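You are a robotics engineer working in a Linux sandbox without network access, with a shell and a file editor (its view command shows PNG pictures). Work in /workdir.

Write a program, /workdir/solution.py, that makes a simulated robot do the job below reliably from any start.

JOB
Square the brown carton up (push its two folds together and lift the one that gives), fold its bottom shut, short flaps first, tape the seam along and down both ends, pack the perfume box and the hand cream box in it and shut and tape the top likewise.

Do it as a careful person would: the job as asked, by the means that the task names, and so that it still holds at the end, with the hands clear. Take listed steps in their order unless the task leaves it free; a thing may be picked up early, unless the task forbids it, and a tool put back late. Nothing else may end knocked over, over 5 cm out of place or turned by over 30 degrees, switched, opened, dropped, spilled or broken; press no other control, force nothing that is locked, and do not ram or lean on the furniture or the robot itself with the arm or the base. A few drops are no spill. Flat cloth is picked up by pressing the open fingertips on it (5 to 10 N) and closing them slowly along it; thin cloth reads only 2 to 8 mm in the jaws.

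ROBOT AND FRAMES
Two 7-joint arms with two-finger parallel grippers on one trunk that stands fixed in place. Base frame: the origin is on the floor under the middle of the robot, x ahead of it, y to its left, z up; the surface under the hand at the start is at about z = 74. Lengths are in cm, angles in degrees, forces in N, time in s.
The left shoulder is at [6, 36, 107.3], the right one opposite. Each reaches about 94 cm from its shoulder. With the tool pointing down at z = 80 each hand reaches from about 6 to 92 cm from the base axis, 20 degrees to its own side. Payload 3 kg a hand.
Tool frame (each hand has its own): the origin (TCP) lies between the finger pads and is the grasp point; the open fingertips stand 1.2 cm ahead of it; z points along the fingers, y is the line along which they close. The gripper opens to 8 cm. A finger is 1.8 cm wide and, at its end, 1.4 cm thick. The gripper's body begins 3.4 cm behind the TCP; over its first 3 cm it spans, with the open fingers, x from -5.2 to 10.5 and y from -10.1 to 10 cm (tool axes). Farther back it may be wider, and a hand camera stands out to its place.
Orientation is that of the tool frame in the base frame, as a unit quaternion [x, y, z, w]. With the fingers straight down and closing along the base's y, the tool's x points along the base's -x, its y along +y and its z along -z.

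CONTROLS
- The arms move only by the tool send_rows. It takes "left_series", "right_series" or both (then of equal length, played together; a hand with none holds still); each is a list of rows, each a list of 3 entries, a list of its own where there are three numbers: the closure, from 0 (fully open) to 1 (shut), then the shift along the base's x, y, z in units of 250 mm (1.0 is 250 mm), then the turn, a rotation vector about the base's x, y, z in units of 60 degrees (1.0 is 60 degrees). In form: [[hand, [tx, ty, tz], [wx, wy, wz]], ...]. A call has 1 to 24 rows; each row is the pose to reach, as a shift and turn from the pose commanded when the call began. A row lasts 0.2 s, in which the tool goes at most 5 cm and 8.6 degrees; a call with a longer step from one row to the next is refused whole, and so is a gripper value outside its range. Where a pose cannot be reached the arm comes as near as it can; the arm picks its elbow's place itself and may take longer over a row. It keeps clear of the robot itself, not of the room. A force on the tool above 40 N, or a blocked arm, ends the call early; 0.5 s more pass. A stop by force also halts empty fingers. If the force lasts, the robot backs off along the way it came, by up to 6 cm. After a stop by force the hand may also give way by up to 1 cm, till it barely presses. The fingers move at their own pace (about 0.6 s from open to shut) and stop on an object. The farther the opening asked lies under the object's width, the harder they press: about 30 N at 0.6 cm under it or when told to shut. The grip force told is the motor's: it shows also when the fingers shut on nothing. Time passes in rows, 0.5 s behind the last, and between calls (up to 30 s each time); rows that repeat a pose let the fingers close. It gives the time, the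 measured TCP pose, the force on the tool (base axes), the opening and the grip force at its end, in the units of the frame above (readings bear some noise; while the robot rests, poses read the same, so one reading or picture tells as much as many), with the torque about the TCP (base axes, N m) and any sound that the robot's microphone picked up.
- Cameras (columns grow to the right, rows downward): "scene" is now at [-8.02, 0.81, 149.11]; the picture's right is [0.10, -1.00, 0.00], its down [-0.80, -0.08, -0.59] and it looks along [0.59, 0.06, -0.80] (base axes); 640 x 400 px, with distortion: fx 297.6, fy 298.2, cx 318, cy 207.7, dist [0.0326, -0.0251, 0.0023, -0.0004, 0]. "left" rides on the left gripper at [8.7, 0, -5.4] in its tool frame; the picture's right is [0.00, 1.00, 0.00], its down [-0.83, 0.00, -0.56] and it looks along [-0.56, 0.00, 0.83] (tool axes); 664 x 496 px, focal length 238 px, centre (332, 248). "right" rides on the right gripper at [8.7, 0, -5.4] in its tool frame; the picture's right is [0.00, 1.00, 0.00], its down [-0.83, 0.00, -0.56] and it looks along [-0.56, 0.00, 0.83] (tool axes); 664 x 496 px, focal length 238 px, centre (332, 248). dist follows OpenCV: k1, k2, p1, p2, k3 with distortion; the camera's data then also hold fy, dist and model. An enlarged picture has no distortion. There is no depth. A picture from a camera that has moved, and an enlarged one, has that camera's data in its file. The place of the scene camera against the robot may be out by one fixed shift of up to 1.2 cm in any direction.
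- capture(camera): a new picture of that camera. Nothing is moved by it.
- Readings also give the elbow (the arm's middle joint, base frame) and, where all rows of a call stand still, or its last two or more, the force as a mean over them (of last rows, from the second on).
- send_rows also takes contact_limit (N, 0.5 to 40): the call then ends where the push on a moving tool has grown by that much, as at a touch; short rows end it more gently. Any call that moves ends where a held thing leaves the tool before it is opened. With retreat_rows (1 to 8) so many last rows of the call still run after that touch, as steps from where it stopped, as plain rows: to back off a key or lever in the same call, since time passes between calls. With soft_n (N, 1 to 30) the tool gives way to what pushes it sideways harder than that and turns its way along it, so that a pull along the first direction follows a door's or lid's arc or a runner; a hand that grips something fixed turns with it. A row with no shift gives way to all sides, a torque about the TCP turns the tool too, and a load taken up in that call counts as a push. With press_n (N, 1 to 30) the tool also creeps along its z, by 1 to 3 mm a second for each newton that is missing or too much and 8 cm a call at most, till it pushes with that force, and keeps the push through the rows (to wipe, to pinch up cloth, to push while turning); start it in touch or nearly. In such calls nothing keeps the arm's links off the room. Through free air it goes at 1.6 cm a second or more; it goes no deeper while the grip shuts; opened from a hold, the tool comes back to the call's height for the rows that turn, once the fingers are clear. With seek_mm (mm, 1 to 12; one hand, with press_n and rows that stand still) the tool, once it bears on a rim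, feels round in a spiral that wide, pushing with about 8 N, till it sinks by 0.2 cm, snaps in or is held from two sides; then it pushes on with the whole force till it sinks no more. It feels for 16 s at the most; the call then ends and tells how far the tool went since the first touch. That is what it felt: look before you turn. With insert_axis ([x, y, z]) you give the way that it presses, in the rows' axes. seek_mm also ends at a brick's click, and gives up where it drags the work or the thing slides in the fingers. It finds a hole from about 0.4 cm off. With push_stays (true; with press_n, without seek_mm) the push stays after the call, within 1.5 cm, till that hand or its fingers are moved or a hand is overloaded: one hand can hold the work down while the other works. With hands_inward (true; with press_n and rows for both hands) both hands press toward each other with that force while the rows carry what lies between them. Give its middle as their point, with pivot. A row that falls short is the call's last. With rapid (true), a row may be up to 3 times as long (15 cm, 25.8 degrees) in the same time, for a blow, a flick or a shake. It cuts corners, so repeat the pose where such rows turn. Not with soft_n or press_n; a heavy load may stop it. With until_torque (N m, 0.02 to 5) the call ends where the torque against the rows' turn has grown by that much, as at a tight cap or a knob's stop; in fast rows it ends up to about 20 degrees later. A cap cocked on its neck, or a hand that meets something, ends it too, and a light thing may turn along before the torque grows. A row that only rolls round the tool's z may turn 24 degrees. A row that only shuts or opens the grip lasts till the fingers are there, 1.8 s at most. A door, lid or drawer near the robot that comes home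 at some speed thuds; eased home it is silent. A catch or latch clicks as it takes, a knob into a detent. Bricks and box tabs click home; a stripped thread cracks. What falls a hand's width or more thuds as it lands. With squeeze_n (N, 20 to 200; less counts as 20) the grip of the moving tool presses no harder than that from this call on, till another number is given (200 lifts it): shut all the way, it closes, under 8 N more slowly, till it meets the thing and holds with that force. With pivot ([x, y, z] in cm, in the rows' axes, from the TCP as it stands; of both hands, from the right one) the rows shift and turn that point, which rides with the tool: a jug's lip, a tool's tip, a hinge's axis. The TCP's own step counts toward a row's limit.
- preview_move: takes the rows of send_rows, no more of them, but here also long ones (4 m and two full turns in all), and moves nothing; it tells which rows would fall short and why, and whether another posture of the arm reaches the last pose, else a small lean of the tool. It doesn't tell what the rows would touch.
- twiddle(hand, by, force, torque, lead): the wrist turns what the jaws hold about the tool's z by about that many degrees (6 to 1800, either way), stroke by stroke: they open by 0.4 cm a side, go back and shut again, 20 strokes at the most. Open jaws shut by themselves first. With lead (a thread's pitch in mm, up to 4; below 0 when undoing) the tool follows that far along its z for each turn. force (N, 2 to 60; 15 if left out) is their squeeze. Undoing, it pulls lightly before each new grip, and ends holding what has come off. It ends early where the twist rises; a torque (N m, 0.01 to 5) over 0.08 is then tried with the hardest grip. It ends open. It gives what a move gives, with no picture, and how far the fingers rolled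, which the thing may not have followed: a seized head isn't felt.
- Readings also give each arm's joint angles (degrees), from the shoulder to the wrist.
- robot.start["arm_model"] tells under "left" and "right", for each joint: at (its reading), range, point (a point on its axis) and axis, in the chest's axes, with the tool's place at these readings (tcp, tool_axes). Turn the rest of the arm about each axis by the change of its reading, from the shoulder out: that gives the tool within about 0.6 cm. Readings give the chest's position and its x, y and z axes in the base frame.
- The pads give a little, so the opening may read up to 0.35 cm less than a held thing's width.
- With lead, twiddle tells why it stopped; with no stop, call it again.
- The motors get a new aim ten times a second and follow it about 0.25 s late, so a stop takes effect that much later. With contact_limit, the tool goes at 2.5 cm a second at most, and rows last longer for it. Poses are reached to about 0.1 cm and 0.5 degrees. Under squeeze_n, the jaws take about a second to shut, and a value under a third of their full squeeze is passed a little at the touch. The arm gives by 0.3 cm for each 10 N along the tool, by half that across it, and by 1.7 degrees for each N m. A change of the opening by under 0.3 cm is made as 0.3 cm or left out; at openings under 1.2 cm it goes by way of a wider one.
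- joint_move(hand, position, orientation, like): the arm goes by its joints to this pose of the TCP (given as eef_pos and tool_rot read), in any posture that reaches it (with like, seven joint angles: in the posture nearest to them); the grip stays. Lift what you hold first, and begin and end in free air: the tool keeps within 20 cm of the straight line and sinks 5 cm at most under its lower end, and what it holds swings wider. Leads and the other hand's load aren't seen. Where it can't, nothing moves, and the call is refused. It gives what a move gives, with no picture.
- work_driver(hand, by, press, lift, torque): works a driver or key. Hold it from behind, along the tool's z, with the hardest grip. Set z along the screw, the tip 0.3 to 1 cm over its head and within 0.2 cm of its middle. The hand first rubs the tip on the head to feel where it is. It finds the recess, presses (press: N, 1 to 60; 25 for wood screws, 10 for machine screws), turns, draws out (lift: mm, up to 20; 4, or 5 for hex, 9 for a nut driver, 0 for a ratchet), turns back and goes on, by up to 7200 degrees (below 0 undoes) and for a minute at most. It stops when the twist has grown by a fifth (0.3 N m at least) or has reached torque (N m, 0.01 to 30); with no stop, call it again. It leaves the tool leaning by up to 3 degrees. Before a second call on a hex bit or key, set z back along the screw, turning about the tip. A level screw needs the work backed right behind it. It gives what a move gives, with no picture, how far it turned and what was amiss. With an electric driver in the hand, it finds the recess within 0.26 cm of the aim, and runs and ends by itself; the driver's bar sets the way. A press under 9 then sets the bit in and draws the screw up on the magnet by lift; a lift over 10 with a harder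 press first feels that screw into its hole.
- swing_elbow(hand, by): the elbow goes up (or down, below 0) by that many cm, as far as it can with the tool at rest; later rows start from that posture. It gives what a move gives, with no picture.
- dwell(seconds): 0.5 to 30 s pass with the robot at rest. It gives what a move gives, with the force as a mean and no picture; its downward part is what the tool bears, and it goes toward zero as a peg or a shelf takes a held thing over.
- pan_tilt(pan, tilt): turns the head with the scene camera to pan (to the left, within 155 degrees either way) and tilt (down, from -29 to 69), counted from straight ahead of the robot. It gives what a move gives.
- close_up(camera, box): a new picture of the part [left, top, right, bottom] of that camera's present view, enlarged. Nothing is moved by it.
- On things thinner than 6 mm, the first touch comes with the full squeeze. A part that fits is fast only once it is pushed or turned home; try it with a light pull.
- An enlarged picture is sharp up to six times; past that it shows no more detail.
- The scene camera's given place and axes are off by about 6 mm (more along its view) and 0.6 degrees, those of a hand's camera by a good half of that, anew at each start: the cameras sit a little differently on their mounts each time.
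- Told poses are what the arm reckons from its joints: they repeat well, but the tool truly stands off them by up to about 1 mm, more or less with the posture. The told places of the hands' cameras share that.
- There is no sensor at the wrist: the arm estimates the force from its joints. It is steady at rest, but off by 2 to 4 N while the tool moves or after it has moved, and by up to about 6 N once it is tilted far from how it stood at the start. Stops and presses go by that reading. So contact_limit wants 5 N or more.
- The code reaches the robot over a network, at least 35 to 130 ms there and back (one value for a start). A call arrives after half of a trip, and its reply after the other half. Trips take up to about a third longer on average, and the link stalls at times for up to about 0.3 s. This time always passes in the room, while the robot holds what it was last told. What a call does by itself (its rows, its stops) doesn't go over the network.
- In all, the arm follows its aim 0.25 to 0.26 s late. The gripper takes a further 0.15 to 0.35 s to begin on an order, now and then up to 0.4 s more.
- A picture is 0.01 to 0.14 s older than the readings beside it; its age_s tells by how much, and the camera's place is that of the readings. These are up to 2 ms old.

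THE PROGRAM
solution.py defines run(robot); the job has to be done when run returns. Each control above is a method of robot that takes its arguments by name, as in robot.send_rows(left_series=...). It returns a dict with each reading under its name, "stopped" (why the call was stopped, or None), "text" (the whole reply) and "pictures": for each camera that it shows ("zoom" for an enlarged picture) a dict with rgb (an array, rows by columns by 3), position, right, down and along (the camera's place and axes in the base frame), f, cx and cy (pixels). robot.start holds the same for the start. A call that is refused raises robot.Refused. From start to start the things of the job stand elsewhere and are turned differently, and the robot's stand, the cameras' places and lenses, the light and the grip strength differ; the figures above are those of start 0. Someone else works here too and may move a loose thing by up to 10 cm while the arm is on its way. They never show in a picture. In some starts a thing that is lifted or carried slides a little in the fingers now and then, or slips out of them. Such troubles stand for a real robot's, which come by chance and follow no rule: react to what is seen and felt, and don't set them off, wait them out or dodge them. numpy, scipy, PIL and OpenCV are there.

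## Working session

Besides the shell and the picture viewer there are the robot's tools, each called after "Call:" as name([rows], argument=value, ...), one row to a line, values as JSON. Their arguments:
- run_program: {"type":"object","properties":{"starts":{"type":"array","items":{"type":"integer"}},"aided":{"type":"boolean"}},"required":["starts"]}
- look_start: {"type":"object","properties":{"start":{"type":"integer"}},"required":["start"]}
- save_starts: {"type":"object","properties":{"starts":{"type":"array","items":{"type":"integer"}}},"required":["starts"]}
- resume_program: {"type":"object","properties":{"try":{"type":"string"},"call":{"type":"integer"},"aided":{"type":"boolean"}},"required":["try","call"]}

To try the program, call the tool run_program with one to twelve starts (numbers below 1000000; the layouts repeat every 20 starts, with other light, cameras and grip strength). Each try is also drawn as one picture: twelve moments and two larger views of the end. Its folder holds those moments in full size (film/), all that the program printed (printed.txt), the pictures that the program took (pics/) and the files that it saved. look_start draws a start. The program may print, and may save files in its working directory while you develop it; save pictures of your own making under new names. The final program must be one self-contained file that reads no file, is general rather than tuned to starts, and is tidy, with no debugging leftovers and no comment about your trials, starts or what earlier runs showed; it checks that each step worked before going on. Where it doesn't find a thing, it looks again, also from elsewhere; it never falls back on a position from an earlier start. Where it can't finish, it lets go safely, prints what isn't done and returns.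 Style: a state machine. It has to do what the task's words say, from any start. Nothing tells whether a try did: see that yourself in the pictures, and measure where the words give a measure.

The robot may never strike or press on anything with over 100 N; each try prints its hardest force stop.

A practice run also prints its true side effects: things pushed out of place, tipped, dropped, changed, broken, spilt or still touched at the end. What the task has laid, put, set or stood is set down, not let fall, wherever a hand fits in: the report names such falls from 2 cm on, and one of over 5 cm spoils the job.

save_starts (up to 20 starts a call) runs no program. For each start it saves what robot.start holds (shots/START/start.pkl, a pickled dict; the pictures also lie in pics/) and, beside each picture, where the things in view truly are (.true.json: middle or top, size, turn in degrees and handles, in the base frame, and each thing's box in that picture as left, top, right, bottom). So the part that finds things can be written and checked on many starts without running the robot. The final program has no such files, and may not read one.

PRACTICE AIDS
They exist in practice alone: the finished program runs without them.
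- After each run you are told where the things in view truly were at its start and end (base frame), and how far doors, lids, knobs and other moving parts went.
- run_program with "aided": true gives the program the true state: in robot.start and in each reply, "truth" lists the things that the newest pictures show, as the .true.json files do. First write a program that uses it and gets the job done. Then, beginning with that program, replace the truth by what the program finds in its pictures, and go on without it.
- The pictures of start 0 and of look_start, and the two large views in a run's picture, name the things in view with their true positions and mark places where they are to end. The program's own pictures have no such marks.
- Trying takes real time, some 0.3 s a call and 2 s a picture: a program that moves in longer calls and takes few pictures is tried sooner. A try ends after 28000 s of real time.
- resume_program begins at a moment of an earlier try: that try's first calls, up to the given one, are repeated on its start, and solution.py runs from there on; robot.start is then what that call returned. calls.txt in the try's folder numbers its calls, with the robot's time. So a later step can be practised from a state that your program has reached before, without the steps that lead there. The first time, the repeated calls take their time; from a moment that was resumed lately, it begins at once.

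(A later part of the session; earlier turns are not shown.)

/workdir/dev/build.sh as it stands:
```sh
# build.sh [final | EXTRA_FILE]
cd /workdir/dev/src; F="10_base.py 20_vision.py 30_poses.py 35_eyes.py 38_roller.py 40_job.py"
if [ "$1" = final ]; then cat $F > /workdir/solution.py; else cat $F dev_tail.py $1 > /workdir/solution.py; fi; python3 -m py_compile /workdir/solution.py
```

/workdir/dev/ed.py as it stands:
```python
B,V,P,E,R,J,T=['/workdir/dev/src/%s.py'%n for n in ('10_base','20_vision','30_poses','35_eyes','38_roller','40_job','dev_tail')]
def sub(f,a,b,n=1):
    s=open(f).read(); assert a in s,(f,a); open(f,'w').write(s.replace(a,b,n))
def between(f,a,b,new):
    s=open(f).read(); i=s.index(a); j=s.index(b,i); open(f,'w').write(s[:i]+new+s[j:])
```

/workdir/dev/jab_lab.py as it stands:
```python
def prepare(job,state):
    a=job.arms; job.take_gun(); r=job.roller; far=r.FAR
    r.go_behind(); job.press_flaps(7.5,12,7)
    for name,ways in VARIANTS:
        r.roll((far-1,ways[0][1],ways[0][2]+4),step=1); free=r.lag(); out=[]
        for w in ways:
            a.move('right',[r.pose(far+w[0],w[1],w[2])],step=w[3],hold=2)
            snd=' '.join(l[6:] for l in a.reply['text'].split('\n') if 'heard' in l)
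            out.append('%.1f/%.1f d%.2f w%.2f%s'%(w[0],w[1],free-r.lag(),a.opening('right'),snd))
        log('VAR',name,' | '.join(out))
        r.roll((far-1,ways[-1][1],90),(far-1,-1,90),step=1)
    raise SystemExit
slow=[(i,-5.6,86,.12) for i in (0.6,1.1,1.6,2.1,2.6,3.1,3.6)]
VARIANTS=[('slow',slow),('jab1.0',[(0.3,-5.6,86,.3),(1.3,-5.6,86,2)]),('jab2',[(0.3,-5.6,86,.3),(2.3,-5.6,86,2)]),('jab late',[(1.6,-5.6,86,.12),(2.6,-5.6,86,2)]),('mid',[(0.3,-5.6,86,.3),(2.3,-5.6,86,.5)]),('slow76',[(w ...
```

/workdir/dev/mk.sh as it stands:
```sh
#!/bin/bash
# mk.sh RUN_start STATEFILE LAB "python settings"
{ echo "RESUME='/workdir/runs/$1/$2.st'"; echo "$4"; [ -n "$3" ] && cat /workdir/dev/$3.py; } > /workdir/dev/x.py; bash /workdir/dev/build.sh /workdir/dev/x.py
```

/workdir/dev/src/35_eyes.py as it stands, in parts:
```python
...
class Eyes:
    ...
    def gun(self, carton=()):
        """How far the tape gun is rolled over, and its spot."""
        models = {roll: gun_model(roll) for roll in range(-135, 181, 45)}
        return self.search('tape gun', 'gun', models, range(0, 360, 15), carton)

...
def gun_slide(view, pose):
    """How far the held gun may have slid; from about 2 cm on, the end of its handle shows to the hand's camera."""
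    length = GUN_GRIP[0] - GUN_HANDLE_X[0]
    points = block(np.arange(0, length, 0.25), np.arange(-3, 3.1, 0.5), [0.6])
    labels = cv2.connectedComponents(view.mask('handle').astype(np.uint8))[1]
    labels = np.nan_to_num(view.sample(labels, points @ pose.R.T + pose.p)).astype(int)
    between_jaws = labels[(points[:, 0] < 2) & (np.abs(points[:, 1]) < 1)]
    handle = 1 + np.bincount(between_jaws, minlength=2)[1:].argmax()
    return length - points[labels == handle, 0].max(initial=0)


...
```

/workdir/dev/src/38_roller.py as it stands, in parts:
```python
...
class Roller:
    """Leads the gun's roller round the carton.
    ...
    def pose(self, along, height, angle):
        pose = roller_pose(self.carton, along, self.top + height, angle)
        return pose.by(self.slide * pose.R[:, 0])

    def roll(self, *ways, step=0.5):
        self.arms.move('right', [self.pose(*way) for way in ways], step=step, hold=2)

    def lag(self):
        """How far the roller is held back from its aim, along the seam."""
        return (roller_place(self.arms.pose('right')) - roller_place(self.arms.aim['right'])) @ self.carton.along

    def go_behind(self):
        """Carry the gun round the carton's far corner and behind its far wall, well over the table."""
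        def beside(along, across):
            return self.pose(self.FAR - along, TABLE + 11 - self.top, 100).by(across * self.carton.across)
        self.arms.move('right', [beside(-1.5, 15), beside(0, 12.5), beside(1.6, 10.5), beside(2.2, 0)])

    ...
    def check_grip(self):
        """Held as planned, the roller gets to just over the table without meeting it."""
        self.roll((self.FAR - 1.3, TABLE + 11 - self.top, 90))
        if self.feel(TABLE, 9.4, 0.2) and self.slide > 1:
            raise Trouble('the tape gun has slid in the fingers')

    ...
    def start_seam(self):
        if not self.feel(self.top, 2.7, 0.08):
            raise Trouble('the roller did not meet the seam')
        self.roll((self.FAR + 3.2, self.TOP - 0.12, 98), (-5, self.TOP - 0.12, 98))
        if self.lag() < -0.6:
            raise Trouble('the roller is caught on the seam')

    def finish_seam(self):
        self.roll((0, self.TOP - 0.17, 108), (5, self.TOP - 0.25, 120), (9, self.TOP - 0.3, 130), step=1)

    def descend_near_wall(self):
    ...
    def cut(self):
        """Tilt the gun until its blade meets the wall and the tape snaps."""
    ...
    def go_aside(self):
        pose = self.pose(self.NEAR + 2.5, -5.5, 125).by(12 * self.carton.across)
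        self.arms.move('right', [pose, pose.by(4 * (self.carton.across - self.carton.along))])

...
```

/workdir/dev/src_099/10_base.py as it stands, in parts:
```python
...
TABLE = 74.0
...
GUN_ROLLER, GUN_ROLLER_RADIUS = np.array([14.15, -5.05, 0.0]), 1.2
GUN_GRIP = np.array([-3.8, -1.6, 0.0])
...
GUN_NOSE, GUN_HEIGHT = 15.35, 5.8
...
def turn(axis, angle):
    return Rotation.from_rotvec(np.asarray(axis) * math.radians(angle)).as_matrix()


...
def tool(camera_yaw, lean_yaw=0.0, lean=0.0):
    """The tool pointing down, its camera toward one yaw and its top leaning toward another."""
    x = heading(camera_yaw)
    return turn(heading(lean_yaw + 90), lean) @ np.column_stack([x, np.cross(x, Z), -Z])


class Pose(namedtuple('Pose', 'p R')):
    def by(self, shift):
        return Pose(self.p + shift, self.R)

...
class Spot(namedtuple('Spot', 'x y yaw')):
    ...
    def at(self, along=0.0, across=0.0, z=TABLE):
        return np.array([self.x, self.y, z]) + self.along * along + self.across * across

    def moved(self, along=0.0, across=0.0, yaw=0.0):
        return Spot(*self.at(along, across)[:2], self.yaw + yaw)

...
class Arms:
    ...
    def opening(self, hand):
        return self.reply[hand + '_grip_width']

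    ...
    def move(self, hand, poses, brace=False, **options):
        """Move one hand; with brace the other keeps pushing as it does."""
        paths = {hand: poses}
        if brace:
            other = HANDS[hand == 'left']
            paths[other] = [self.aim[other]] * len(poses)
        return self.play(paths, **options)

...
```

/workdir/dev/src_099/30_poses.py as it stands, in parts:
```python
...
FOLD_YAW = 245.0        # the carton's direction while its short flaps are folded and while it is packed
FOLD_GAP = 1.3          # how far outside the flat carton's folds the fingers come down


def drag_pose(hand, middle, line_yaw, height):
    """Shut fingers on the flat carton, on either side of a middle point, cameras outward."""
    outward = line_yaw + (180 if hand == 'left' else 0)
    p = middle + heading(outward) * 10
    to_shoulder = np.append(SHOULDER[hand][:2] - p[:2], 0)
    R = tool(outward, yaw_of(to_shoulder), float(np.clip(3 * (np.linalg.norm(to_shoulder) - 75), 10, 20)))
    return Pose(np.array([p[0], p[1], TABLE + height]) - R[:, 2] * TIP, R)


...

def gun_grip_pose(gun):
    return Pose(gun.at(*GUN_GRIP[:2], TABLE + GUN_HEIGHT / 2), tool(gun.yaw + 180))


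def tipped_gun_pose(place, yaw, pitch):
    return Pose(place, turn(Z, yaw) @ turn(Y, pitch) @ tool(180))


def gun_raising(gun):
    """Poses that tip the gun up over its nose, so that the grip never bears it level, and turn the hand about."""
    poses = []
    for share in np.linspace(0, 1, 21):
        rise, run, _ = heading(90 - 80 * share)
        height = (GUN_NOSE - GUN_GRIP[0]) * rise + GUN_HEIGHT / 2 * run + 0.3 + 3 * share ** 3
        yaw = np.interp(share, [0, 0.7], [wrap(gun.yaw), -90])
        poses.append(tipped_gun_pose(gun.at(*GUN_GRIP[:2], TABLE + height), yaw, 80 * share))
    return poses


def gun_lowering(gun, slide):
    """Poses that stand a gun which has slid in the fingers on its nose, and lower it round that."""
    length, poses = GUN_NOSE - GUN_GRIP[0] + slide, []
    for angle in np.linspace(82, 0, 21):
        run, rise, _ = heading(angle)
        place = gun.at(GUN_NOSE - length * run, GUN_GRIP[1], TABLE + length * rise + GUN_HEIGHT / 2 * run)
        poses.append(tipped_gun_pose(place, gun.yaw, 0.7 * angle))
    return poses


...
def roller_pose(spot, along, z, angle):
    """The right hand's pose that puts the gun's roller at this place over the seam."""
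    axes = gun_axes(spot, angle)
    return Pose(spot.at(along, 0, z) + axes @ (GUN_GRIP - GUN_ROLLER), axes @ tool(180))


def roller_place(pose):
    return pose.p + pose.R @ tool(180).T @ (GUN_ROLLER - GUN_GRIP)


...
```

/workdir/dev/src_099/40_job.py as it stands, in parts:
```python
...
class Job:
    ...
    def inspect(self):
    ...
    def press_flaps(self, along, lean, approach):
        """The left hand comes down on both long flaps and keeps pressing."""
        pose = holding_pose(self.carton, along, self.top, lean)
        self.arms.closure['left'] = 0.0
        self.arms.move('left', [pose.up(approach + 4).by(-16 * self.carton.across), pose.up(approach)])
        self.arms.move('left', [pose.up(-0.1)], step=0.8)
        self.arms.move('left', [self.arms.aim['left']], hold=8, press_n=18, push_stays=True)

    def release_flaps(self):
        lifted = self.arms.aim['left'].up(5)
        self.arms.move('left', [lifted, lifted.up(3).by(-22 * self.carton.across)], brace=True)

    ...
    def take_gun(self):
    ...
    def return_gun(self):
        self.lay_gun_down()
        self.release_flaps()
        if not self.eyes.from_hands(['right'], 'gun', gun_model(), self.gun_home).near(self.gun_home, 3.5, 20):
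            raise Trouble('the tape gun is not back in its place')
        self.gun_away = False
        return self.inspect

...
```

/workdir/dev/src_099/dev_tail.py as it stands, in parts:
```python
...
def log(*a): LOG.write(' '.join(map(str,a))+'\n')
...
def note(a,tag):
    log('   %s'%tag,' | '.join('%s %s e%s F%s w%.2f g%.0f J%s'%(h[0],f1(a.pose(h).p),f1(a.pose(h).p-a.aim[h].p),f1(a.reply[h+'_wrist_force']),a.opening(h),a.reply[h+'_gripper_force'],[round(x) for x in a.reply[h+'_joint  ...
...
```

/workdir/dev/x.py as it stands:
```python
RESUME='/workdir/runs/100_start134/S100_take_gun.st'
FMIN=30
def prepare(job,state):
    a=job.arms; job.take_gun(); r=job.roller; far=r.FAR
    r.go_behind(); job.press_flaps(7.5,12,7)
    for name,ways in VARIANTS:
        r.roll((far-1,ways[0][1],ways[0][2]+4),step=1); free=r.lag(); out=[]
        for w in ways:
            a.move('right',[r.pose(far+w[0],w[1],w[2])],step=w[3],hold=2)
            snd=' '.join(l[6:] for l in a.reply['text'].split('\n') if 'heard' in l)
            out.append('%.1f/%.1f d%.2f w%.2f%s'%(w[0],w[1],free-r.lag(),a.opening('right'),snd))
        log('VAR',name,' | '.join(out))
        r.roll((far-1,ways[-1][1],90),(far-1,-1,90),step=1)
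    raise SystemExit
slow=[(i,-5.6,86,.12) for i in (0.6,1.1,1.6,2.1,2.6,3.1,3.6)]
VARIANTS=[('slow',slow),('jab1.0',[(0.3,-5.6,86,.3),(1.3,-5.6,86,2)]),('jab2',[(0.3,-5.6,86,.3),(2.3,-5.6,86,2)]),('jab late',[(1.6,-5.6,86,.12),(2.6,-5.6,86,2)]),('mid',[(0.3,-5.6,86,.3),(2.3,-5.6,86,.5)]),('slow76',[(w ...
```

Call:
resume_program(try="100_start134", call=100, aided=true)

```text
start 134: the program ran to its end; ended at 313 s after 56 calls; force stops 0; side effects: parcel back bottom is still touched; parcel front bottom is still touched; parcel gun is still touched; picture: runs/101_start134/film.png
truly, at the start (base frame, cm): brown carton middle [52.1, -13.4, 74.2], turned -84.0 degrees; perfume box middle [64.6, 18.6, 76.4], turned 124.0 degrees; brown carton inside top [48.0, -13.9, 81.8], turned -84.0 degrees; hand cream box middle [55.0, 11.4, 76.2], turned 129.0 degrees; wooden tray middle [59.8, 15.0, 74.6], turned -143.0 degrees; red tape gun middle [52.8, -47.2, 76.9], turned 16.0 degrees; brown carton back top flap middle [62.4, -27.4, 75.1], turned to 0.0 degrees (shut 90.0, open 0.0); brown carton back wall middle [53.8, -28.3, 75.1], turned to 178.0 degrees (shut 90.0, open 0.0); brown carton back bottom flap middle [45.3, -29.3, 75.1], turned to 0.0 degrees (shut 90.0, open 0.0); brown carton front top flap middle [60.7, -12.5, 74.2], turned to 0.0 degrees (shut 90.0, open 0.0); carton leaflet middle [90.8, -23.7, 87.3], turned -85.0 degrees; brown carton left wall middle [51.7, -10.0, 74.8], turned to 2.0 degrees (shut 90.0, open 0.0); brown carton left top flap middle [59.9, -9.0, 74.8], turned to 0.0 degrees (shut 90.0, open 0.0); brown carton front bottom flap middle [43.6, -14.4, 74.2], turned to 0.0 degrees (shut 90.0, open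 0.0); brown carton left bottom flap middle [43.6, -10.9, 74.8], turned to 0.0 degrees (shut 90.0, open 0.0)
truly, at the end (base frame, cm): brown carton middle [52.2, -7.8, 86.4], turned -153.0 degrees; perfume box middle [64.6, 18.6, 76.4], turned 124.0 degrees; brown carton inside top [55.7, -14.6, 90.6], turned -153.0 degrees; hand cream box middle [55.0, 11.4, 76.2], turned 129.0 degrees; brown carton right bottom flap middle [48.9, -18.3, 90.5], turned to 94.3 degrees (shut 90.0, open 0.0); brown carton right wall middle [45.5, -19.9, 86.4], turned to 87.5 degrees (shut 90.0, open 0.0); red tape gun middle [72.4, -6.4, 102.8], turned 128.0 degrees; brown carton back bottom flap middle [56.9, -18.4, 91.2], turned to 90.3 degrees (shut 90.0, open 0.0); brown carton front bottom flap middle [53.9, -11.2, 91.2], turned to 90.4 degrees (shut 90.0, open 0.0); brown carton back wall middle [58.6, -21.7, 86.4], turned to 92.5 degrees (shut 90.0, open 0.0); brown carton right top flap middle [45.5, -19.9, 78.2], turned to -0.0 degrees (shut 90.0, open 0.0); brown carton left bottom flap middle [61.9, -11.3, 90.6], turned to 92.8 degrees (shut 90.0, open 0.0); brown carton front top flap middle [52.2, -7.8, 77.8], turned to -0.3 degrees (shut 90.0, open 0.0); brown carton left wall middle [65.3, -9.7, 86.4], turned to 87.5 degrees (shut 90.0, open 0.0); brown carton left top flap middle [65.3, -9.7, 78.2], turned to 0.0 degrees (shut 90.0, open 0.0); carton leaflet middle [90.8, -23.7, 87.3], turned -85.0 degrees
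truly, parts that move: brown carton back top flap turns from 90 (shut) to 0 (open) degrees: 0 at the start, 0 to 1.4 on the way, 1.3 at the end; brown carton back wall turns from 90 (shut) to 0 (open) degrees: 178 at the start, 48.3 to 178 on the way, 92.5 at the end; brown carton back bottom flap turns from 90 (shut) to 0 (open) degrees: 0 at the start, 0 to 90.4 on the way, 90.3 at the end; brown carton front top flap turns from 90 (shut) to 0 (open) degrees: 0 at the start, -0.3 to 0.7 on the way, -0.3 at the end; brown carton left wall turns from 90 (shut) to 0 (open) degrees: 2 at the start, 2 to 131.7 on the way, 87.5 at the end; brown carton left top flap turns from 90 (shut) to 0 (open) degrees: 0 at the start, 0 to 0 on the way, 0 at the end; brown carton front bottom flap turns from 90 (shut) to 0 (open) degrees: 0 at the start, 0 to 90.4 on the way, 90.4 at the end; brown carton left bottom flap turns from 90 (shut) to 0 (open) degrees: 0 at the start, 0 to 155.4 on the way, 92.8 at the end
```

```bash
cd /workdir; grep VAR runs/101_start134/log.txt
```

```text
VAR slow 0.6/-5.6 d0.38 w2.21 | 1.1/-5.6 d0.47 w2.23 | 1.6/-5.6 d0.49 w2.29 | 2.1/-5.6 d0.48 w2.33 | 2.6/-5.6 d0.55 w2.37 | 3.1/-5.6 d0.50 w2.44 | 3.6/-5.6 d0.57 w2.50
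VAR jab1.0 0.3/-5.6 d0.11 w2.21 | 1.3/-5.6 d0.58 w2.25
VAR jab2 0.3/-5.6 d0.09 w2.21 | 2.3/-5.6 d0.45 w2.35
VAR jab late 1.6/-5.6 d0.42 w2.29 | 2.6/-5.6 d0.38 w2.39
VAR mid 0.3/-5.6 d0.14 w2.21 | 2.3/-5.6 d0.59 w2.33
VAR slow76 0.6/-5.6 d0.42 w2.21 | 1.1/-5.6 d0.44 w2.25 | 1.6/-5.6 d0.52 w2.29 | 2.1/-5.6 d0.49 w2.35 | 2.6/-5.6 d0.46 w2.39 | 3.1/-5.6 d0.54 w2.46 | 3.6/-5.6 d0.53 w2.52
VAR slow 0.6/-5.6 d0.39 w2.21 | 1.1/-5.6 d0.43 w2.23 | 1.6/-5.6 d0.46 w2.27 | 2.1/-5.6 d0.50 w2.31 | 2.6/-5.6 d0.56 w2.35 | 3.1/-5.6 d0.47 w2.42 | 3.6/-5.6 d0.50 w2.48
```

```bash
cd /workdir; python3 - <<'EOF'
s=open('dev/jab_lab.py').read()
s=s[:s.index('slow=[')]+'''
def ramp(i0,i1,h0=-7.0,h1=-4.0,n=4,step=.4,a=86): return [(i0,h0,a,.5)]+[(*x,a,step) for x in np.linspace([i0,h0],[i1,h1],n)[1:]]
slow=[(i,-4.6,86,.12) for i in (0.6,1.1,1.6,2.1,2.6,3.1,3.6)]
VARIANTS=[('slow',slow),('jab1.0',[(0.3,-4.6,86,.3),(1.3,-4.6,86,2)]),('jab2',[(0.3,-4.6,86,.3),(2.3,-4.6,86,2)]),
 ('as now',ramp(1.9,2.8)),('flat1',ramp(1,1)),('flat3',ramp(3,3)),('steep',ramp(0.8,3.5)),('one go',ramp(1.9,2.8,n=2)),('one go steep',ramp(0.8,3.5,n=2)),('one go fast',ramp(1.6,3.2,n=2,step=1.2)),('to -2.5',ramp(1.9,3.3,h1=-2.5,n=10))]
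'''
open('dev/jab_lab.py','w').write(s)
EOF
bash dev/mk.sh 100_start134 S100_take_gun jab_lab "FMIN=30"
```

```text
(no output)
```

Call:
resume_program(try="100_start134", call=100, aided=true)

```text
start 134: the program ran to its end; ended at 346 s after 78 calls; force stops 0; side effects: parcel back bottom is still touched; parcel front bottom is still touched; parcel gun is still touched; picture: runs/102_start134/film.png
truly, at the start (base frame, cm): brown carton middle [52.1, -13.4, 74.2], turned -84.0 degrees; perfume box middle [64.6, 18.6, 76.4], turned 124.0 degrees; brown carton inside top [48.0, -13.9, 81.8], turned -84.0 degrees; hand cream box middle [55.0, 11.4, 76.2], turned 129.0 degrees; wooden tray middle [59.8, 15.0, 74.6], turned -143.0 degrees; red tape gun middle [52.8, -47.2, 76.9], turned 16.0 degrees; brown carton back top flap middle [62.4, -27.4, 75.1], turned to 0.0 degrees (shut 90.0, open 0.0); brown carton back wall middle [53.8, -28.3, 75.1], turned to 178.0 degrees (shut 90.0, open 0.0); brown carton back bottom flap middle [45.3, -29.3, 75.1], turned to 0.0 degrees (shut 90.0, open 0.0); brown carton front top flap middle [60.7, -12.5, 74.2], turned to 0.0 degrees (shut 90.0, open 0.0); carton leaflet middle [90.8, -23.7, 87.3], turned -85.0 degrees; brown carton left wall middle [51.7, -10.0, 74.8], turned to 2.0 degrees (shut 90.0, open 0.0); brown carton left top flap middle [59.9, -9.0, 74.8], turned to 0.0 degrees (shut 90.0, open 0.0); brown carton front bottom flap middle [43.6, -14.4, 74.2], turned to 0.0 degrees (shut 90.0, open 0.0); brown carton left bottom flap middle [43.6, -10.9, 74.8], turned to 0.0 degrees (shut 90.0, open 0.0)
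truly, at the end (base frame, cm): brown carton middle [52.1, -7.6, 86.4], turned -154.0 degrees; perfume box middle [64.6, 18.6, 76.4], turned 124.0 degrees; brown carton inside top [55.4, -14.5, 90.6], turned -154.0 degrees; hand cream box middle [55.0, 11.4, 76.2], turned 129.0 degrees; brown carton right bottom flap middle [48.6, -18.0, 90.5], turned to 94.3 degrees (shut 90.0, open 0.0); brown carton right wall middle [45.1, -19.6, 86.4], turned to 87.5 degrees (shut 90.0, open 0.0); brown carton back bottom flap middle [56.6, -18.3, 91.2], turned to 90.4 degrees (shut 90.0, open 0.0); brown carton front bottom flap middle [53.8, -11.1, 91.2], turned to 90.4 degrees (shut 90.0, open 0.0); red tape gun middle [72.3, -6.5, 101.6], turned -81.0 degrees; brown carton back wall middle [58.3, -21.7, 86.4], turned to 92.5 degrees (shut 90.0, open 0.0); brown carton right top flap middle [45.1, -19.6, 78.2], turned to -0.0 degrees (shut 90.0, open 0.0); brown carton left bottom flap middle [61.7, -11.3, 90.6], turned to 92.8 degrees (shut 90.0, open 0.0); brown carton front top flap middle [52.1, -7.6, 77.8], turned to -0.4 degrees (shut 90.0, open 0.0); brown carton left wall middle [65.2, -9.7, 86.4], turned to 87.5 degrees (shut 90.0, open 0.0); brown carton left top flap middle [65.2, -9.7, 78.2], turned to 0.0 degrees (shut 90.0, open 0.0); carton leaflet middle [90.8, -23.7, 87.3], turned -85.0 degrees
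truly, parts that move: brown carton back top flap turns from 90 (shut) to 0 (open) degrees: 0 at the start, 0 to 1.7 on the way, 1.5 at the end; brown carton back wall turns from 90 (shut) to 0 (open) degrees: 178 at the start, 92.4 to 178 on the way, 92.5 at the end; brown carton back bottom flap turns from 90 (shut) to 0 (open) degrees: 0 at the start, 0 to 90.4 on the way, 90.4 at the end; brown carton front top flap turns from 90 (shut) to 0 (open) degrees: 0 at the start, -0.6 to 0.6 on the way, -0.4 at the end; brown carton left wall turns from 90 (shut) to 0 (open) degrees: 2 at the start, 2 to 87.6 on the way, 87.5 at the end; brown carton left top flap turns from 90 (shut) to 0 (open) degrees: 0 at the start, 0 to 0 on the way, 0 at the end; brown carton front bottom flap turns from 90 (shut) to 0 (open) degrees: 0 at the start, 0 to 90.4 on the way, 90.4 at the end; brown carton left bottom flap turns from 90 (shut) to 0 (open) degrees: 0 at the start, 0 to 92.8 on the way, 92.8 at the end
```

```bash
cd /workdir; grep VAR $(ls -d runs/*_start134 | tail -1)/log.txt
```

```text
VAR slow 0.6/-4.6 d0.14 w2.21 | 1.1/-4.6 d0.37 w2.23 | 1.6/-4.6 d0.47 w2.27 | 2.1/-4.6 d0.49 w2.31 | 2.6/-4.6 d0.49 w2.35 | 3.1/-4.6 d0.56 w2.42 | 3.6/-4.6 d0.52 w2.46
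VAR jab1.0 0.3/-4.6 d0.04 w2.21 | 1.3/-4.6 d0.42 w2.23
VAR jab2 0.3/-4.6 d0.15 w2.21 | 2.3/-4.6 d0.51 w2.33
VAR as now 1.9/-7.0 d0.56 w2.29 | 2.2/-6.0 d0.56 w2.31 | 2.5/-5.0 d0.53 w2.35 | 2.8/-4.0 d0.52 w2.37
VAR flat1 1.0/-7.0 d0.46 w2.23 | 1.0/-6.0 d0.43 w2.23 | 1.0/-5.0 d0.40 w2.23 | 1.0/-4.0 d0.37 w2.23
VAR flat3 3.0/-7.0 d0.53 w2.39 | 3.0/-6.0 d0.49 w2.39 | 3.0/-5.0 d0.51 w2.39 | 3.0/-4.0 d0.49 w2.39
VAR steep 0.8/-7.0 d0.36 w2.21 | 1.7/-6.0 d0.39 w2.29 | 2.6/-5.0 d0.45 w2.37 | 3.5/-4.0 d0.47 w2.46
VAR one go 1.9/-7.0 d0.48 w2.29 | 2.8/-4.0 d0.48 w2.37
VAR one go steep 0.8/-7.0 d0.38 w2.21 | 3.5/-4.0 d0.45 w2.46
VAR one go fast 1.6/-7.0 d0.27 w2.29 | 3.2/-4.0 d0.38 w2.42
VAR to -2.5 1.9/-7.0 d0.48 w2.29 | 2.1/-6.5 d0.46 w2.31 | 2.2/-6.0 d0.44 w2.31 | 2.4/-5.5 d0.47 w2.33 | 2.5/-5.0 d0.43 w2.35 | 2.7/-4.5 d0.50 w2.35 | 2.8/-4.0 d0.51 w2.37 | 3.0/-3.5 d0.41 w2.39 | 3.1/-3.0 d0.54 w2.39 | 3.3/-2.5 d0.45 w2.42
```

```bash
cd /workdir; grep -c heard runs/102_start134/log.txt; grep -l -i "tilt" dev/*lab*.py dev/*.sh; grep -n -i "tilt" runs/08[7-9]_*/log.txt runs/090_*/log.txt | head -3 | cut -c1-150; grep -h VAR runs/08[7-9]_*/log.txt runs/090_*/log.txt | cut -c1-330; cat dev/kin.py | head -60; cat dev/tapekin3.py | head -40
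```

```text
0
dev/slip_lab.py
VAR now 0.7/-6.5 d0.35 F4.9 w2.21 | 1.2/-6.5 d0.51 F5.0 w2.24 | 1.7/-6.5 d0.56 F6.3 w2.29 | 2.0/-5.7 d0.48 F5.1 w2.31 | 2.3/-4.9 d0.49 F6.3 w2.34 | 2.6/-4.2 d0.54 F4.9 w2.39 | 2.9/-3.4 d0.52 F4.4 w2.42 rip | 3.2/-2.6 d0.50 F4.6 w2.44 | 3.5/-1.8 d0.49 F4.6 w2.47
VAR deep 1.3/-7.2 d0.43 F3.9 w2.26 | 2.2/-7.2 d0.44 F5.1 w2.37 | 3.2/-7.2 d0.46 F4.4 w2.47 | 3.5/-6.4 d0.51 F3.5 w2.50 | 3.8/-5.6 d0.52 F2.9 w2.52 | 4.1/-4.8 d0.51 F4.3 w2.55 | 4.4/-4.1 d0.54 F4.6 w2.60 | 4.7/-3.3 d0.53 F4.2 w2.63 rip | 5.0/-2.5 d0.62 F4.9 w2.65 rip
VAR low 0.7/-8.0 d0.39 F3.1 w2.21 | 1.2/-8.0 d0.46 F4.2 w2.24 | 1.7/-8.0 d0.43 F4.2 w2.29 | 2.0/-7.2 d0.41 F4.3 w2.31 | 2.3/-6.3 d0.43 F3.3 w2.34 | 2.6/-5.5 d0.49 F3.8 w2.39 | 2.9/-4.7 d0.44 F2.6 w2.42 | 3.2/-3.8 d0.47 F3.6 w2.44 | 3.5/-3.0 d0.55 F4.3 w2.47 rip
VAR flat 0.4/-6.5 d0.10 F-1.0 w2.21 | 0.7/-6.5 d0.39 F2.2 w2.21 | 1.0/-6.5 d0.48 F3.0 w2.21 | 1.1/-5.7 d0.44 F2.6 w2.21 | 1.2/-4.9 d0.51 F2.8 w2.21 | 1.3/-4.2 d0.51 F2.2 w2.24 | 1.4/-3.4 d0.58 F2.4 w2.24 | 1.5/-2.6 d0.48 F2.9 w2.26 | 1.6/-1.8 d0.52 F3.1 w2.26
VAR low part 0.7/-6.5 d0.36 w2.21 | 1.2/-6.5 d0.47 w2.24 | 1.7/-6.5 d0.47 w2.29 | 2.0/-5.7 d0.42 w2.31 | 2.3/-5.0 d0.41 w2.37 | 2.6/-4.2 d0.50 w2.39
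VAR low 0.8/-8.3 d0.45 w2.21 | 1.5/-8.3 d0.42 w2.29 | 1.8/-7.5 d0.45 w2.29 | 2.0/-6.7 d0.46 w2.34 | 2.2/-5.9 d0.48 w2.34 | 2.5/-5.1 d0.48 w2.39 | 2.8/-4.2 d0.55 w2.39 rip | 3.0/-3.4 d0.52 w2.42 | 3.2/-2.6 d0.51 w2.47 rip | 3.5/-1.8 d0.53 w2.50
import numpy as np, math
from scipy.spatial.transform import Rotation as Rot
def rodr(a,t):
    K=np.array([[0,-a[2],a[1]],[a[2],0,-a[0]],[-a[1],a[0],0]]); return np.eye(3)+math.sin(t)*K+(1-math.cos(t))*K@K
class Arm:
    def __init__(s,start,h):
        m=start['arm_model'][h]; c=np.array(start['chest position'])
        s.q0=np.array(m['at']); s.lim=np.array(m['range']); s.P=np.array(m['point'])+c
        s.A=np.array(m['axis']); s.A/=np.linalg.norm(s.A,axis=1)[:,None]
        s.tcp=np.array(m['tcp'])+c; U,_,V=np.linalg.svd(np.array(m['tool_axes']).T); s.R=U@V
    def fk(s,q):
        R=np.eye(3); t=np.zeros(3); P=[];A=[]
        for i in range(7):
            P.append(R@s.P[i]+t); A.append(R@s.A[i]); Q=rodr(s.A[i],math.radians(q[i]-s.q0[i]))
            t=t+R@(s.P[i]-Q@s.P[i]); R=R@Q
        return R@s.tcp+t,R@s.R,np.array(P),np.array(A)
    def ik(s,p,R,q,rest=None,it=40,pull=0.15):
        q=np.array(q,float); mid=s.lim.mean(1); half=(s.lim[:,1]-s.lim[:,0])/2
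        for k in range(it):
            x,X,P,A=s.fk(q); e=np.r_[(p-x)/20,Rot.from_matrix(R@X.T).as_rotvec()]
            J=np.vstack([np.cross(A,x-P).T/20,A.T]); Ji=J.T@np.linalg.inv(J@J.T+1e-3*np.eye(6))
            n=(q-mid)/half; g=-n**7*0.6
            if rest is not None: g=g+pull*np.radians(rest-q)*np.array([1,.3,1,0,.3,0,0])
            d=Ji@e+((np.eye(7)-Ji@J)@g if k<it-6 else 0); d*=min(1,0.3/max(1e-9,abs(d).max()))
            q=np.clip(q+np.degrees(d),s.lim[:,0],s.lim[:,1])
        x,X,P,A=s.fk(q)
        return q,np.linalg.norm(p-x)+20*Rot.from_matrix(R@X.T).magnitude(),(np.minimum(q-s.lim[:,0],s.lim[:,1]-q)).min()
from coll import *
def tp(c,a,top):
    P=[(-14,top-4.5,100),(-12.6,top,100),(-11.4,top+1.2,98),(-5,top+1.2,98),(4,top+1.2,115),(11.4,top+1.2,135),(12.6,top,140),(12.6,top-4.5,140),(13.5,top-4.5,120)]
    return [gun_at(c,a,*x) for x in P]
for a in(190,200,210,220):
  for c in((54,-8),(54,-15),(58,-8),(58,-15),(65,-12)):
    out=[]
    for top in(91.4,84.2):
        q=np.array([0,40,10,90,80,90,50.]); Q=[];m=99;E=0
        for p in tp(c,a,top):
            q,e,mm=ik('right',p,q,it=30,rest=np.array([0,20,5,0,0,0,0])+q*np.array([1,1,0,1,1,1,1])*np.array([1,1,0,1,1,1,1])-np.array([0,20,0,0,0,0,0])); Q.append(q); m=min(m,mm); E=max(E,e)
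        o='m%2.0f j4 %3.0f..%3.0f%s'%(m,Q[0][3],max(x[3] for x in Q),'!' if E>0.3 else ' ')
        for cam,lean in((-45,12),(-180,12)):
            ql,e,mm=ik('left',holder(c,a,top,7.5,cam,lean,0),[0,20,45,110,-10,80,60 if cam==-45 else -60],it=30)
            o+=' %4.1f(%2.0f)'%(min(gap(ql,x)[0] for x in Q[:4]),mm)
        ql,e,mm=ik('left',holder(c,a,top,-5,-45,0,0),[0,30,35,90,0,80,60],it=30)
        o+=' back %4.1f(%2.0f)%s'%(min(gap(ql,x)[0] for x in Q[5:]),mm,'!' if e>.3 else ' ')
        out.append(o)
    print(a,c,' | '.join(out))
```

```bash
cd /workdir; rm -rf dev/src_100; cp -r dev/src dev/src_100; cat > /tmp/e.py <<'EOF'
exec(open('/workdir/dev/ed.py').read())
sub(P,'''FOLD_GAP = 1.3 ''','''FOLD_GAP = 1.3 ''')
sub(P,'''

def drag_pose(''','''GUN_HOLD = tool(180, 0, 15)     # the hand's axes in the gun's; set aslant, the pads bear on more of the handle


def drag_pose(''')
between(P,'def gun_grip_pose(','def gun_raising(','''def gun_grip_pose(gun, height=GUN_HEIGHT / 2, yaw=None, pitch=0.0):
    """The hand on the handle of the gun, which may be lifted, swung round the grip and tipped nose down."""
    R = turn(Z, gun.yaw if yaw is None else yaw) @ turn(Y, pitch)
    return Pose(gun.at(*GUN_GRIP[:2], TABLE + height), R @ GUN_HOLD)


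''')
sub(P,"poses.append(tipped_gun_pose(gun.at(*GUN_GRIP[:2], TABLE + height), yaw, 80 * share))","poses.append(gun_grip_pose(gun, height, yaw, 80 * share))")
sub(P,'''        place = gun.at(GUN_NOSE - length * run, GUN_GRIP[1], TABLE + length * rise + GUN_HEIGHT / 2 * run)
        poses.append(tipped_gun_pose(place, gun.yaw, 0.7 * angle))''','''        under_hand = gun.moved(GUN_NOSE - GUN_GRIP[0] - length * run)
        poses.append(gun_grip_pose(under_hand, length * rise + GUN_HEIGHT / 2 * run, pitch=0.7 * angle))''')
sub(P,"axes @ (GUN_GRIP - GUN_ROLLER), axes @ tool(180))","axes @ (GUN_GRIP - GUN_ROLLER), axes @ GUN_HOLD)")
sub(P,"pose.R @ tool(180).T @ (GUN_ROLLER - GUN_GRIP)","pose.R @ GUN_HOLD.T @ (GUN_ROLLER - GUN_GRIP)")
sub(R,"return pose.by(self.slide * pose.R[:, 0])","return pose.by(-self.slide * pose.R @ GUN_HOLD[0])")
sub(E,"points @ pose.R.T + pose.p)).astype(int)","points @ tool(180) @ GUN_HOLD @ pose.R.T + pose.p)).astype(int)")
EOF
python3 /tmp/e.py; python3 - <<'EOF'
s=open('/workdir/dev/jab_lab.py').read()
s='''
def prepare(job,state):
    a=job.arms; far=Roller.FAR
    for tilt in TILTS:
      globals()['GUN_HOLD']=tool(180,0,tilt); log('TILT',tilt)
      job.take_gun(); r=job.roller; note(a,'raised')
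      r.go_behind(); job.press_flaps(7.5,12,7); r.check_grip(); note(a,'behind')
      for name,ways in VARIANTS:
        r.roll((far-1,ways[0][1],ways[0][2]+4),step=1); free=r.lag(); out=[]
        for w in ways:
            a.move('right',[r.pose(far+w[0],w[1],w[2])],step=w[3],hold=2)
            snd=' '.join(l[6:] for l in a.reply['text'].split('\\n') if 'heard' in l)
            out.append('%.1f/%.1f d%.2f w%.2f%s'%(w[0],w[1],free-r.lag(),a.opening('right'),snd))
        log('VAR',name,' | '.join(out))
        r.roll((far-1,ways[-1][1],90),(far-1,-1,90),step=1)
      r.roll((far-1,2.8,98),(far+3.2,2.8,98)); r.start_seam(); job.release_flaps(); r.finish_seam(); job.press_flaps(-6,0,5); r.descend_near_wall(); note(a,'near'); r.cut(); r.go_aside(); note(a,'aside'); job.return_gun(); job.inspect()
    raise SystemExit
def ramp(i0,i1,h0=-7.0,h1=-4.0,n=4,step=.4,a=86): return [(i0,h0,a,.5)]+[(*x,a,step) for x in np.linspace([i0,h0],[i1,h1],n)[1:]]
VARIANTS=[('as now',ramp(1.6,3.5,-8.1,-1.8,8)),('flat',ramp(1.4,1.8,-8.1,-1.8,8)),('as now',ramp(1.6,3.5,-8.1,-1.8,8))]
'''
open('/workdir/dev/jab_lab.py','w').write(s)
EOF
bash dev/mk.sh 100_start134 S100_take_gun jab_lab "FMIN=30; TILTS=[15,-15,0]"
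```

```text
(no output)
```

Call:
resume_program(try="100_start134", call=100, aided=true)

```text
start 134: the program crashed; ended at 242 s after 17 calls; force stops 0; side effects: parcel back bottom is still touched; parcel front bottom is still touched; parcel gun is still touched; parcel back is still touched; picture: runs/103_start134/film.png
truly, at the start (base frame, cm): brown carton middle [52.1, -13.4, 74.2], turned -84.0 degrees; perfume box middle [64.6, 18.6, 76.4], turned 124.0 degrees; brown carton inside top [48.0, -13.9, 81.8], turned -84.0 degrees; hand cream box middle [55.0, 11.4, 76.2], turned 129.0 degrees; wooden tray middle [59.8, 15.0, 74.6], turned -143.0 degrees; red tape gun middle [52.8, -47.2, 76.9], turned 16.0 degrees; brown carton back top flap middle [62.4, -27.4, 75.1], turned to 0.0 degrees (shut 90.0, open 0.0); brown carton back wall middle [53.8, -28.3, 75.1], turned to 178.0 degrees (shut 90.0, open 0.0); brown carton back bottom flap middle [45.3, -29.3, 75.1], turned to 0.0 degrees (shut 90.0, open 0.0); brown carton front top flap middle [60.7, -12.5, 74.2], turned to 0.0 degrees (shut 90.0, open 0.0); carton leaflet middle [90.8, -23.7, 87.3], turned -85.0 degrees; brown carton left wall middle [51.7, -10.0, 74.8], turned to 2.0 degrees (shut 90.0, open 0.0); brown carton left top flap middle [59.9, -9.0, 74.8], turned to 0.0 degrees (shut 90.0, open 0.0); brown carton front bottom flap middle [43.6, -14.4, 74.2], turned to 0.0 degrees (shut 90.0, open 0.0); brown carton left bottom flap middle [43.6, -10.9, 74.8], turned to 0.0 degrees (shut 90.0, open 0.0)
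truly, at the end (base frame, cm): brown carton middle [52.1, -7.8, 86.4], turned -153.0 degrees; perfume box middle [64.6, 18.6, 76.4], turned 124.0 degrees; brown carton inside top [55.7, -14.6, 90.6], turned -153.0 degrees; hand cream box middle [55.0, 11.4, 76.2], turned 129.0 degrees; brown carton right bottom flap middle [48.9, -18.3, 90.5], turned to 94.3 degrees (shut 90.0, open 0.0); red tape gun middle [72.5, -6.3, 91.9], turned 129.0 degrees; brown carton right wall middle [45.5, -19.9, 86.4], turned to 87.6 degrees (shut 90.0, open 0.0); brown carton back bottom flap middle [56.9, -18.3, 91.2], turned to 90.3 degrees (shut 90.0, open 0.0); brown carton front bottom flap middle [53.9, -11.2, 91.2], turned to 90.4 degrees (shut 90.0, open 0.0); brown carton left wall middle [65.3, -9.6, 86.4], turned to 87.6 degrees (shut 90.0, open 0.0); brown carton left bottom flap middle [61.9, -11.2, 90.6], turned to 92.8 degrees (shut 90.0, open 0.0); brown carton back wall middle [58.6, -21.7, 86.4], turned to 92.4 degrees (shut 90.0, open 0.0); brown carton right top flap middle [45.4, -19.9, 78.2], turned to -0.0 degrees (shut 90.0, open 0.0); brown carton front top flap middle [52.1, -7.8, 77.8], turned to 0.1 degrees (shut 90.0, open 0.0); brown carton left top flap middle [65.3, -9.6, 78.2], turned to 0.0 degrees (shut 90.0, open 0.0); carton leaflet middle [90.8, -23.7, 87.3], turned -85.0 degrees
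truly, parts that move: brown carton back top flap turns from 90 (shut) to 0 (open) degrees: 0 at the start, 0 to 1.2 on the way, 1.1 at the end; brown carton back wall turns from 90 (shut) to 0 (open) degrees: 178 at the start, 92.4 to 178 on the way, 92.4 at the end; brown carton back bottom flap turns from 90 (shut) to 0 (open) degrees: 0 at the start, 0 to 90.3 on the way, 90.3 at the end; brown carton front top flap turns from 90 (shut) to 0 (open) degrees: 0 at the start, 0 to 0.3 on the way, 0.1 at the end; brown carton left wall turns from 90 (shut) to 0 (open) degrees: 2 at the start, 2 to 87.6 on the way, 87.6 at the end; brown carton left top flap turns from 90 (shut) to 0 (open) degrees: 0 at the start, 0 to 0 on the way, 0 at the end; brown carton front bottom flap turns from 90 (shut) to 0 (open) degrees: 0 at the start, 0 to 90.4 on the way, 90.4 at the end; brown carton left bottom flap turns from 90 (shut) to 0 (open) degrees: 0 at the start, 0 to 92.8 on the way, 92.8 at the end
Traceback (most recent call last):
  File "solution.py", line 1808, in run
    if 'prepare' in G: state=prepare(job,state) or state
                             ~~~~~~~^^^^^^^^^^^
  File "solution.py", line 1831, in prepare
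    r.go_behind(); job.press_flaps(7.5,12,7); r.check_grip(); note(a,'behind')
                                              ~~~~~~~~~~~~^^
  File "solution.py", line 1103, in check_grip
    raise Trouble('the tape gun has slid in the fingers')
<run_path>.Trouble: the tape gun has slid in the fingers
```

```bash
cd /workdir; grep -E "VAR|TILT|raised|behind|near |aside|gun_slide|Trouble|from_hands|roll \[-5" $(ls -d runs/*_start134 | tail -1)/log.txt | sed -E 's/ l \[.*\| r/ r/' | cut -c1-230
```

```text
TILT 15
    from_hands gun [52.5 -49.6 15.5] guess [52.2 -49.4 15.8] err(al 0.14 ac -0.20 yaw -0.5) (0.1s)
   raised r [49.3 -52.1 96.6] e[0.1 0.0 -0.0] F[-0.1 1.7 -3.2] w2.21 g21 J[-42,35,-2,109,55,119,28]
```

```bash
cd /workdir; bash dev/mk.sh 100_start134 S100_take_gun jab_lab "FMIN=30; TILTS=[-15,0]"
```

```text
(no output)
```

Call:
resume_program(try="100_start134", call=100, aided=true)

```text
start 134: the program ran to its end; ended at 559 s after 171 calls; force stops 0; side effects: none; picture: runs/104_start134/film.png
truly, at the start (base frame, cm): brown carton middle [52.1, -13.4, 74.2], turned -84.0 degrees; perfume box middle [64.6, 18.6, 76.4], turned 124.0 degrees; brown carton inside top [48.0, -13.9, 81.8], turned -84.0 degrees; hand cream box middle [55.0, 11.4, 76.2], turned 129.0 degrees; wooden tray middle [59.8, 15.0, 74.6], turned -143.0 degrees; red tape gun middle [52.8, -47.2, 76.9], turned 16.0 degrees; brown carton back top flap middle [62.4, -27.4, 75.1], turned to 0.0 degrees (shut 90.0, open 0.0); brown carton back wall middle [53.8, -28.3, 75.1], turned to 178.0 degrees (shut 90.0, open 0.0); brown carton back bottom flap middle [45.3, -29.3, 75.1], turned to 0.0 degrees (shut 90.0, open 0.0); brown carton front top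 flap middle [60.7, -12.5, 74.2], turned to 0.0 degrees (shut 90.0, open 0.0); carton leaflet middle [90.8, -23.7, 87.3], turned -85.0 degrees; brown carton left wall middle [51.7, -10.0, 74.8], turned to 2.0 degrees (shut 90.0, open 0.0); brown carton left top flap middle [59.9, -9.0, 74.8], turned to 0.0 degrees (shut 90.0, open 0.0); brown carton front bottom flap middle [43.6, -14.4, 74.2], turned to 0.0 degrees (shut 90.0, open 0.0); brown carton left bottom flap middle [43.6, -10.9, 74.8], turned to 0.0 degrees (shut 90.0, open 0.0)
truly, at the end (base frame, cm): brown carton middle [52.2, -7.8, 86.4], turned -153.0 degrees; perfume box middle [64.6, 18.6, 76.4], turned 124.0 degrees; brown carton inside top [55.7, -14.7, 90.6], turned -153.0 degrees; hand cream box middle [55.0, 11.4, 76.2], turned 129.0 degrees; brown carton right bottom flap middle [48.9, -18.3, 90.5], turned to 94.2 degrees (shut 90.0, open 0.0); brown carton right wall middle [45.5, -20.0, 86.4], turned to 87.5 degrees (shut 90.0, open 0.0); brown carton back bottom flap middle [56.9, -18.4, 91.2], turned to 90.4 degrees (shut 90.0, open 0.0); red tape gun middle [54.0, -47.0, 76.9], turned 16.0 degrees; brown carton back wall middle [58.7, -21.8, 86.4], turned to 92.5 degrees (shut 90.0, open 0.0); brown carton front bottom flap middle [53.9, -11.2, 91.2], turned to 90.4 degrees (shut 90.0, open 0.0); brown carton right top flap middle [45.5, -19.9, 78.2], turned to -0.0 degrees (shut 90.0, open 0.0); wooden tray middle [59.8, 15.0, 74.6], turned -143.0 degrees; brown carton back top flap middle [58.6, -21.7, 77.8], turned to 1.4 degrees (shut 90.0, open 0.0); brown carton left bottom flap middle [61.9, -11.3, 90.6], turned to 92.7 degrees (shut 90.0, open 0.0)
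truly, parts that move: brown carton back top flap turns from 90 (shut) to 0 (open) degrees: 0 at the start, 0 to 2.8 on the way, 1.4 at the end; brown carton back wall turns from 90 (shut) to 0 (open) degrees: 178 at the start, 92.4 to 178 on the way, 92.5 at the end; brown carton back bottom flap turns from 90 (shut) to 0 (open) degrees: 0 at the start, 0 to 90.4 on the way, 90.4 at the end; brown carton front top flap turns from 90 (shut) to 0 (open) degrees: 0 at the start, -1.6 to 0.6 on the way, -0.3 at the end; brown carton left wall turns from 90 (shut) to 0 (open) degrees: 2 at the start, 2 to 87.6 on the way, 87.5 at the end; brown carton left top flap turns from 90 (shut) to 0 (open) degrees: 0 at the start, 0 to 0 on the way, 0 at the end; brown carton front bottom flap turns from 90 (shut) to 0 (open) degrees: 0 at the start, 0 to 90.4 on the way, 90.4 at the end; brown carton left bottom flap turns from 90 (shut) to 0 (open) degrees: 0 at the start, 0 to 92.8 on the way, 92.7 at the end
```

```bash
cd /workdir; grep -E "VAR|TILT|raised|behind|near |aside|gun_slide|Trouble|from_hands|roll \[-5" $(ls -d runs/*_start134 | tail -1)/log.txt | sed -E 's/ l \[.*\| r/ r/' | cut -c1-230
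```

```text
TILT -15
    from_hands gun [52.5 -49.6 15.5] guess [52.3 -49.3 15.8] err(al 0.10 ac -0.21 yaw -0.5) (0.1s)
   raised r [49.2 -52.1 96.7] e[0.0 -0.0 -0.0] F[0.2 0.4 -4.0] w2.21 g21 J[0,25,-43,117,54,105,24]
   behind r [71.2 -7.3 93.5] e[0.1 0.0 -0.0] F[-0.1 -0.3 -2.0] w2.21 g21 J[15,56,-13,68,77,101,52]
VAR as now 1.6/-8.1 d0.47 w2.29 | 1.9/-7.2 d0.56 w2.31 | 2.1/-6.3 d0.53 w2.33 | 2.4/-5.4 d0.52 w2.35 | 2.7/-4.5 d0.53 w2.39 | 3.0/-3.6 d0.54 w2.42 rip | 3.2/-2.7 d0.53 w2.46 rip | 3.5/-1.8 d0.54 w2.48
VAR flat 1.4/-8.1 d0.58 w2.25 | 1.5/-7.2 d0.56 w2.25 | 1.5/-6.3 d0.57 w2.25 | 1.6/-5.4 d0.55 w2.27 | 1.6/-4.5 d0.56 w2.27 | 1.7/-3.6 d0.58 w2.27 | 1.7/-2.7 d0.59 w2.27 | 1.8/-1.8 d0.61 w2.27
VAR as now 1.6/-8.1 d0.49 w2.27 | 1.9/-7.2 d0.49 w2.31 | 2.1/-6.3 d0.47 w2.33 | 2.4/-5.4 d0.50 w2.35 | 2.7/-4.5 d0.50 w2.37 | 3.0/-3.6 d0.57 w2.42 rip | 3.2/-2.7 d0.51 w2.46 rip | 3.5/-1.8 d0.57 w2.48
    roll [-5.0 1.1 98.0] lag -0.09 dz 0.13 F[-0.3 -0.4 6.0] w2.21 g21 slide 0.92 2 (0.0s)
   near r [30.3 -26.4 96.0] e[-0.1 -0.0 -0.1] F[-6.9 -3.8 0.6] w2.33 g20 J[11,-4,-33,163,56,94,-49]
   aside r [45.0 -37.2 103.2] e[0.1 -0.0 -0.1] F[0.4 0.0 -2.5] w2.27 g21 J[5,10,-33,128,50,111,-7]
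    gun_slide 2.00 (0.0s)
    from_hands gun [54.1 -47.3 16.8] guess [52.9 -47.3 16.2] err(al 0.03 ac -0.12 yaw -0.2) (0.1s)
TILT 0
    from_hands gun [54.3 -47.3 16.5] guess [54.0 -47.2 16.2] err(al 0.20 ac -0.21 yaw -0.5) (0.1s)
   raised r [51.2 -49.9 96.7] e[0.1 0.1 -0.0] F[-0.3 -0.1 -0.8] w2.21 g21 J[-30,26,-10,114,55,108,29]
   behind r [71.1 -7.4 93.6] e[-0.0 0.0 0.0] F[0.2 1.2 0.4] w2.21 g21 J[-2,63,14,63,68,100,54]
VAR as now 1.6/-8.1 d0.45 w2.29 | 1.9/-7.2 d0.41 w2.31 | 2.1/-6.3 d0.45 w2.33 | 2.4/-5.4 d0.51 w2.35 | 2.7/-4.5 d0.48 w2.39 | 3.0/-3.6 d0.48 w2.42 rip | 3.2/-2.7 d0.47 w2.46 rip | 3.5/-1.8 d0.49 w2.48
VAR flat 1.4/-8.1 d0.49 w2.27 | 1.5/-7.2 d0.46 w2.27 | 1.5/-6.3 d0.48 w2.27 | 1.6/-5.4 d0.47 w2.29 | 1.6/-4.5 d0.46 w2.29 | 1.7/-3.6 d0.49 w2.29 | 1.7/-2.7 d0.46 w2.31 | 1.8/-1.8 d0.51 w2.31
VAR as now 1.6/-8.1 d0.43 w2.29 | 1.9/-7.2 d0.51 w2.29 | 2.1/-6.3 d0.53 w2.31 | 2.4/-5.4 d0.49 w2.35 | 2.7/-4.5 d0.49 w2.37 | 3.0/-3.6 d0.50 w2.42 | 3.2/-2.7 d0.53 w2.44 rip | 3.5/-1.8 d0.50 w2.48
    roll [-5.0 1.1 98.0] lag -0.04 dz 0.13 F[0.0 0.5 3.8] w2.21 g22 slide 0.73 2 (0.0s)
   near r [30.2 -26.5 96.0] e[-0.1 -0.0 -0.1] F[-5.0 -1.8 -1.1] w2.27 g21 J[-22,7,3,154,48,103,-52]
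   aside r [45.1 -37.3 103.1] e[0.0 -0.0 -0.1] F[-1.7 1.1 -0.8] w2.33 g21 J[-25,19,-1,121,47,121,-7]
    gun_slide 1.75 (0.0s)
    from_hands gun [54.1 -47.1 16.0] guess [52.9 -47.3 16.2] err(al 0.09 ac -0.15 yaw 0.0) (0.1s)
```

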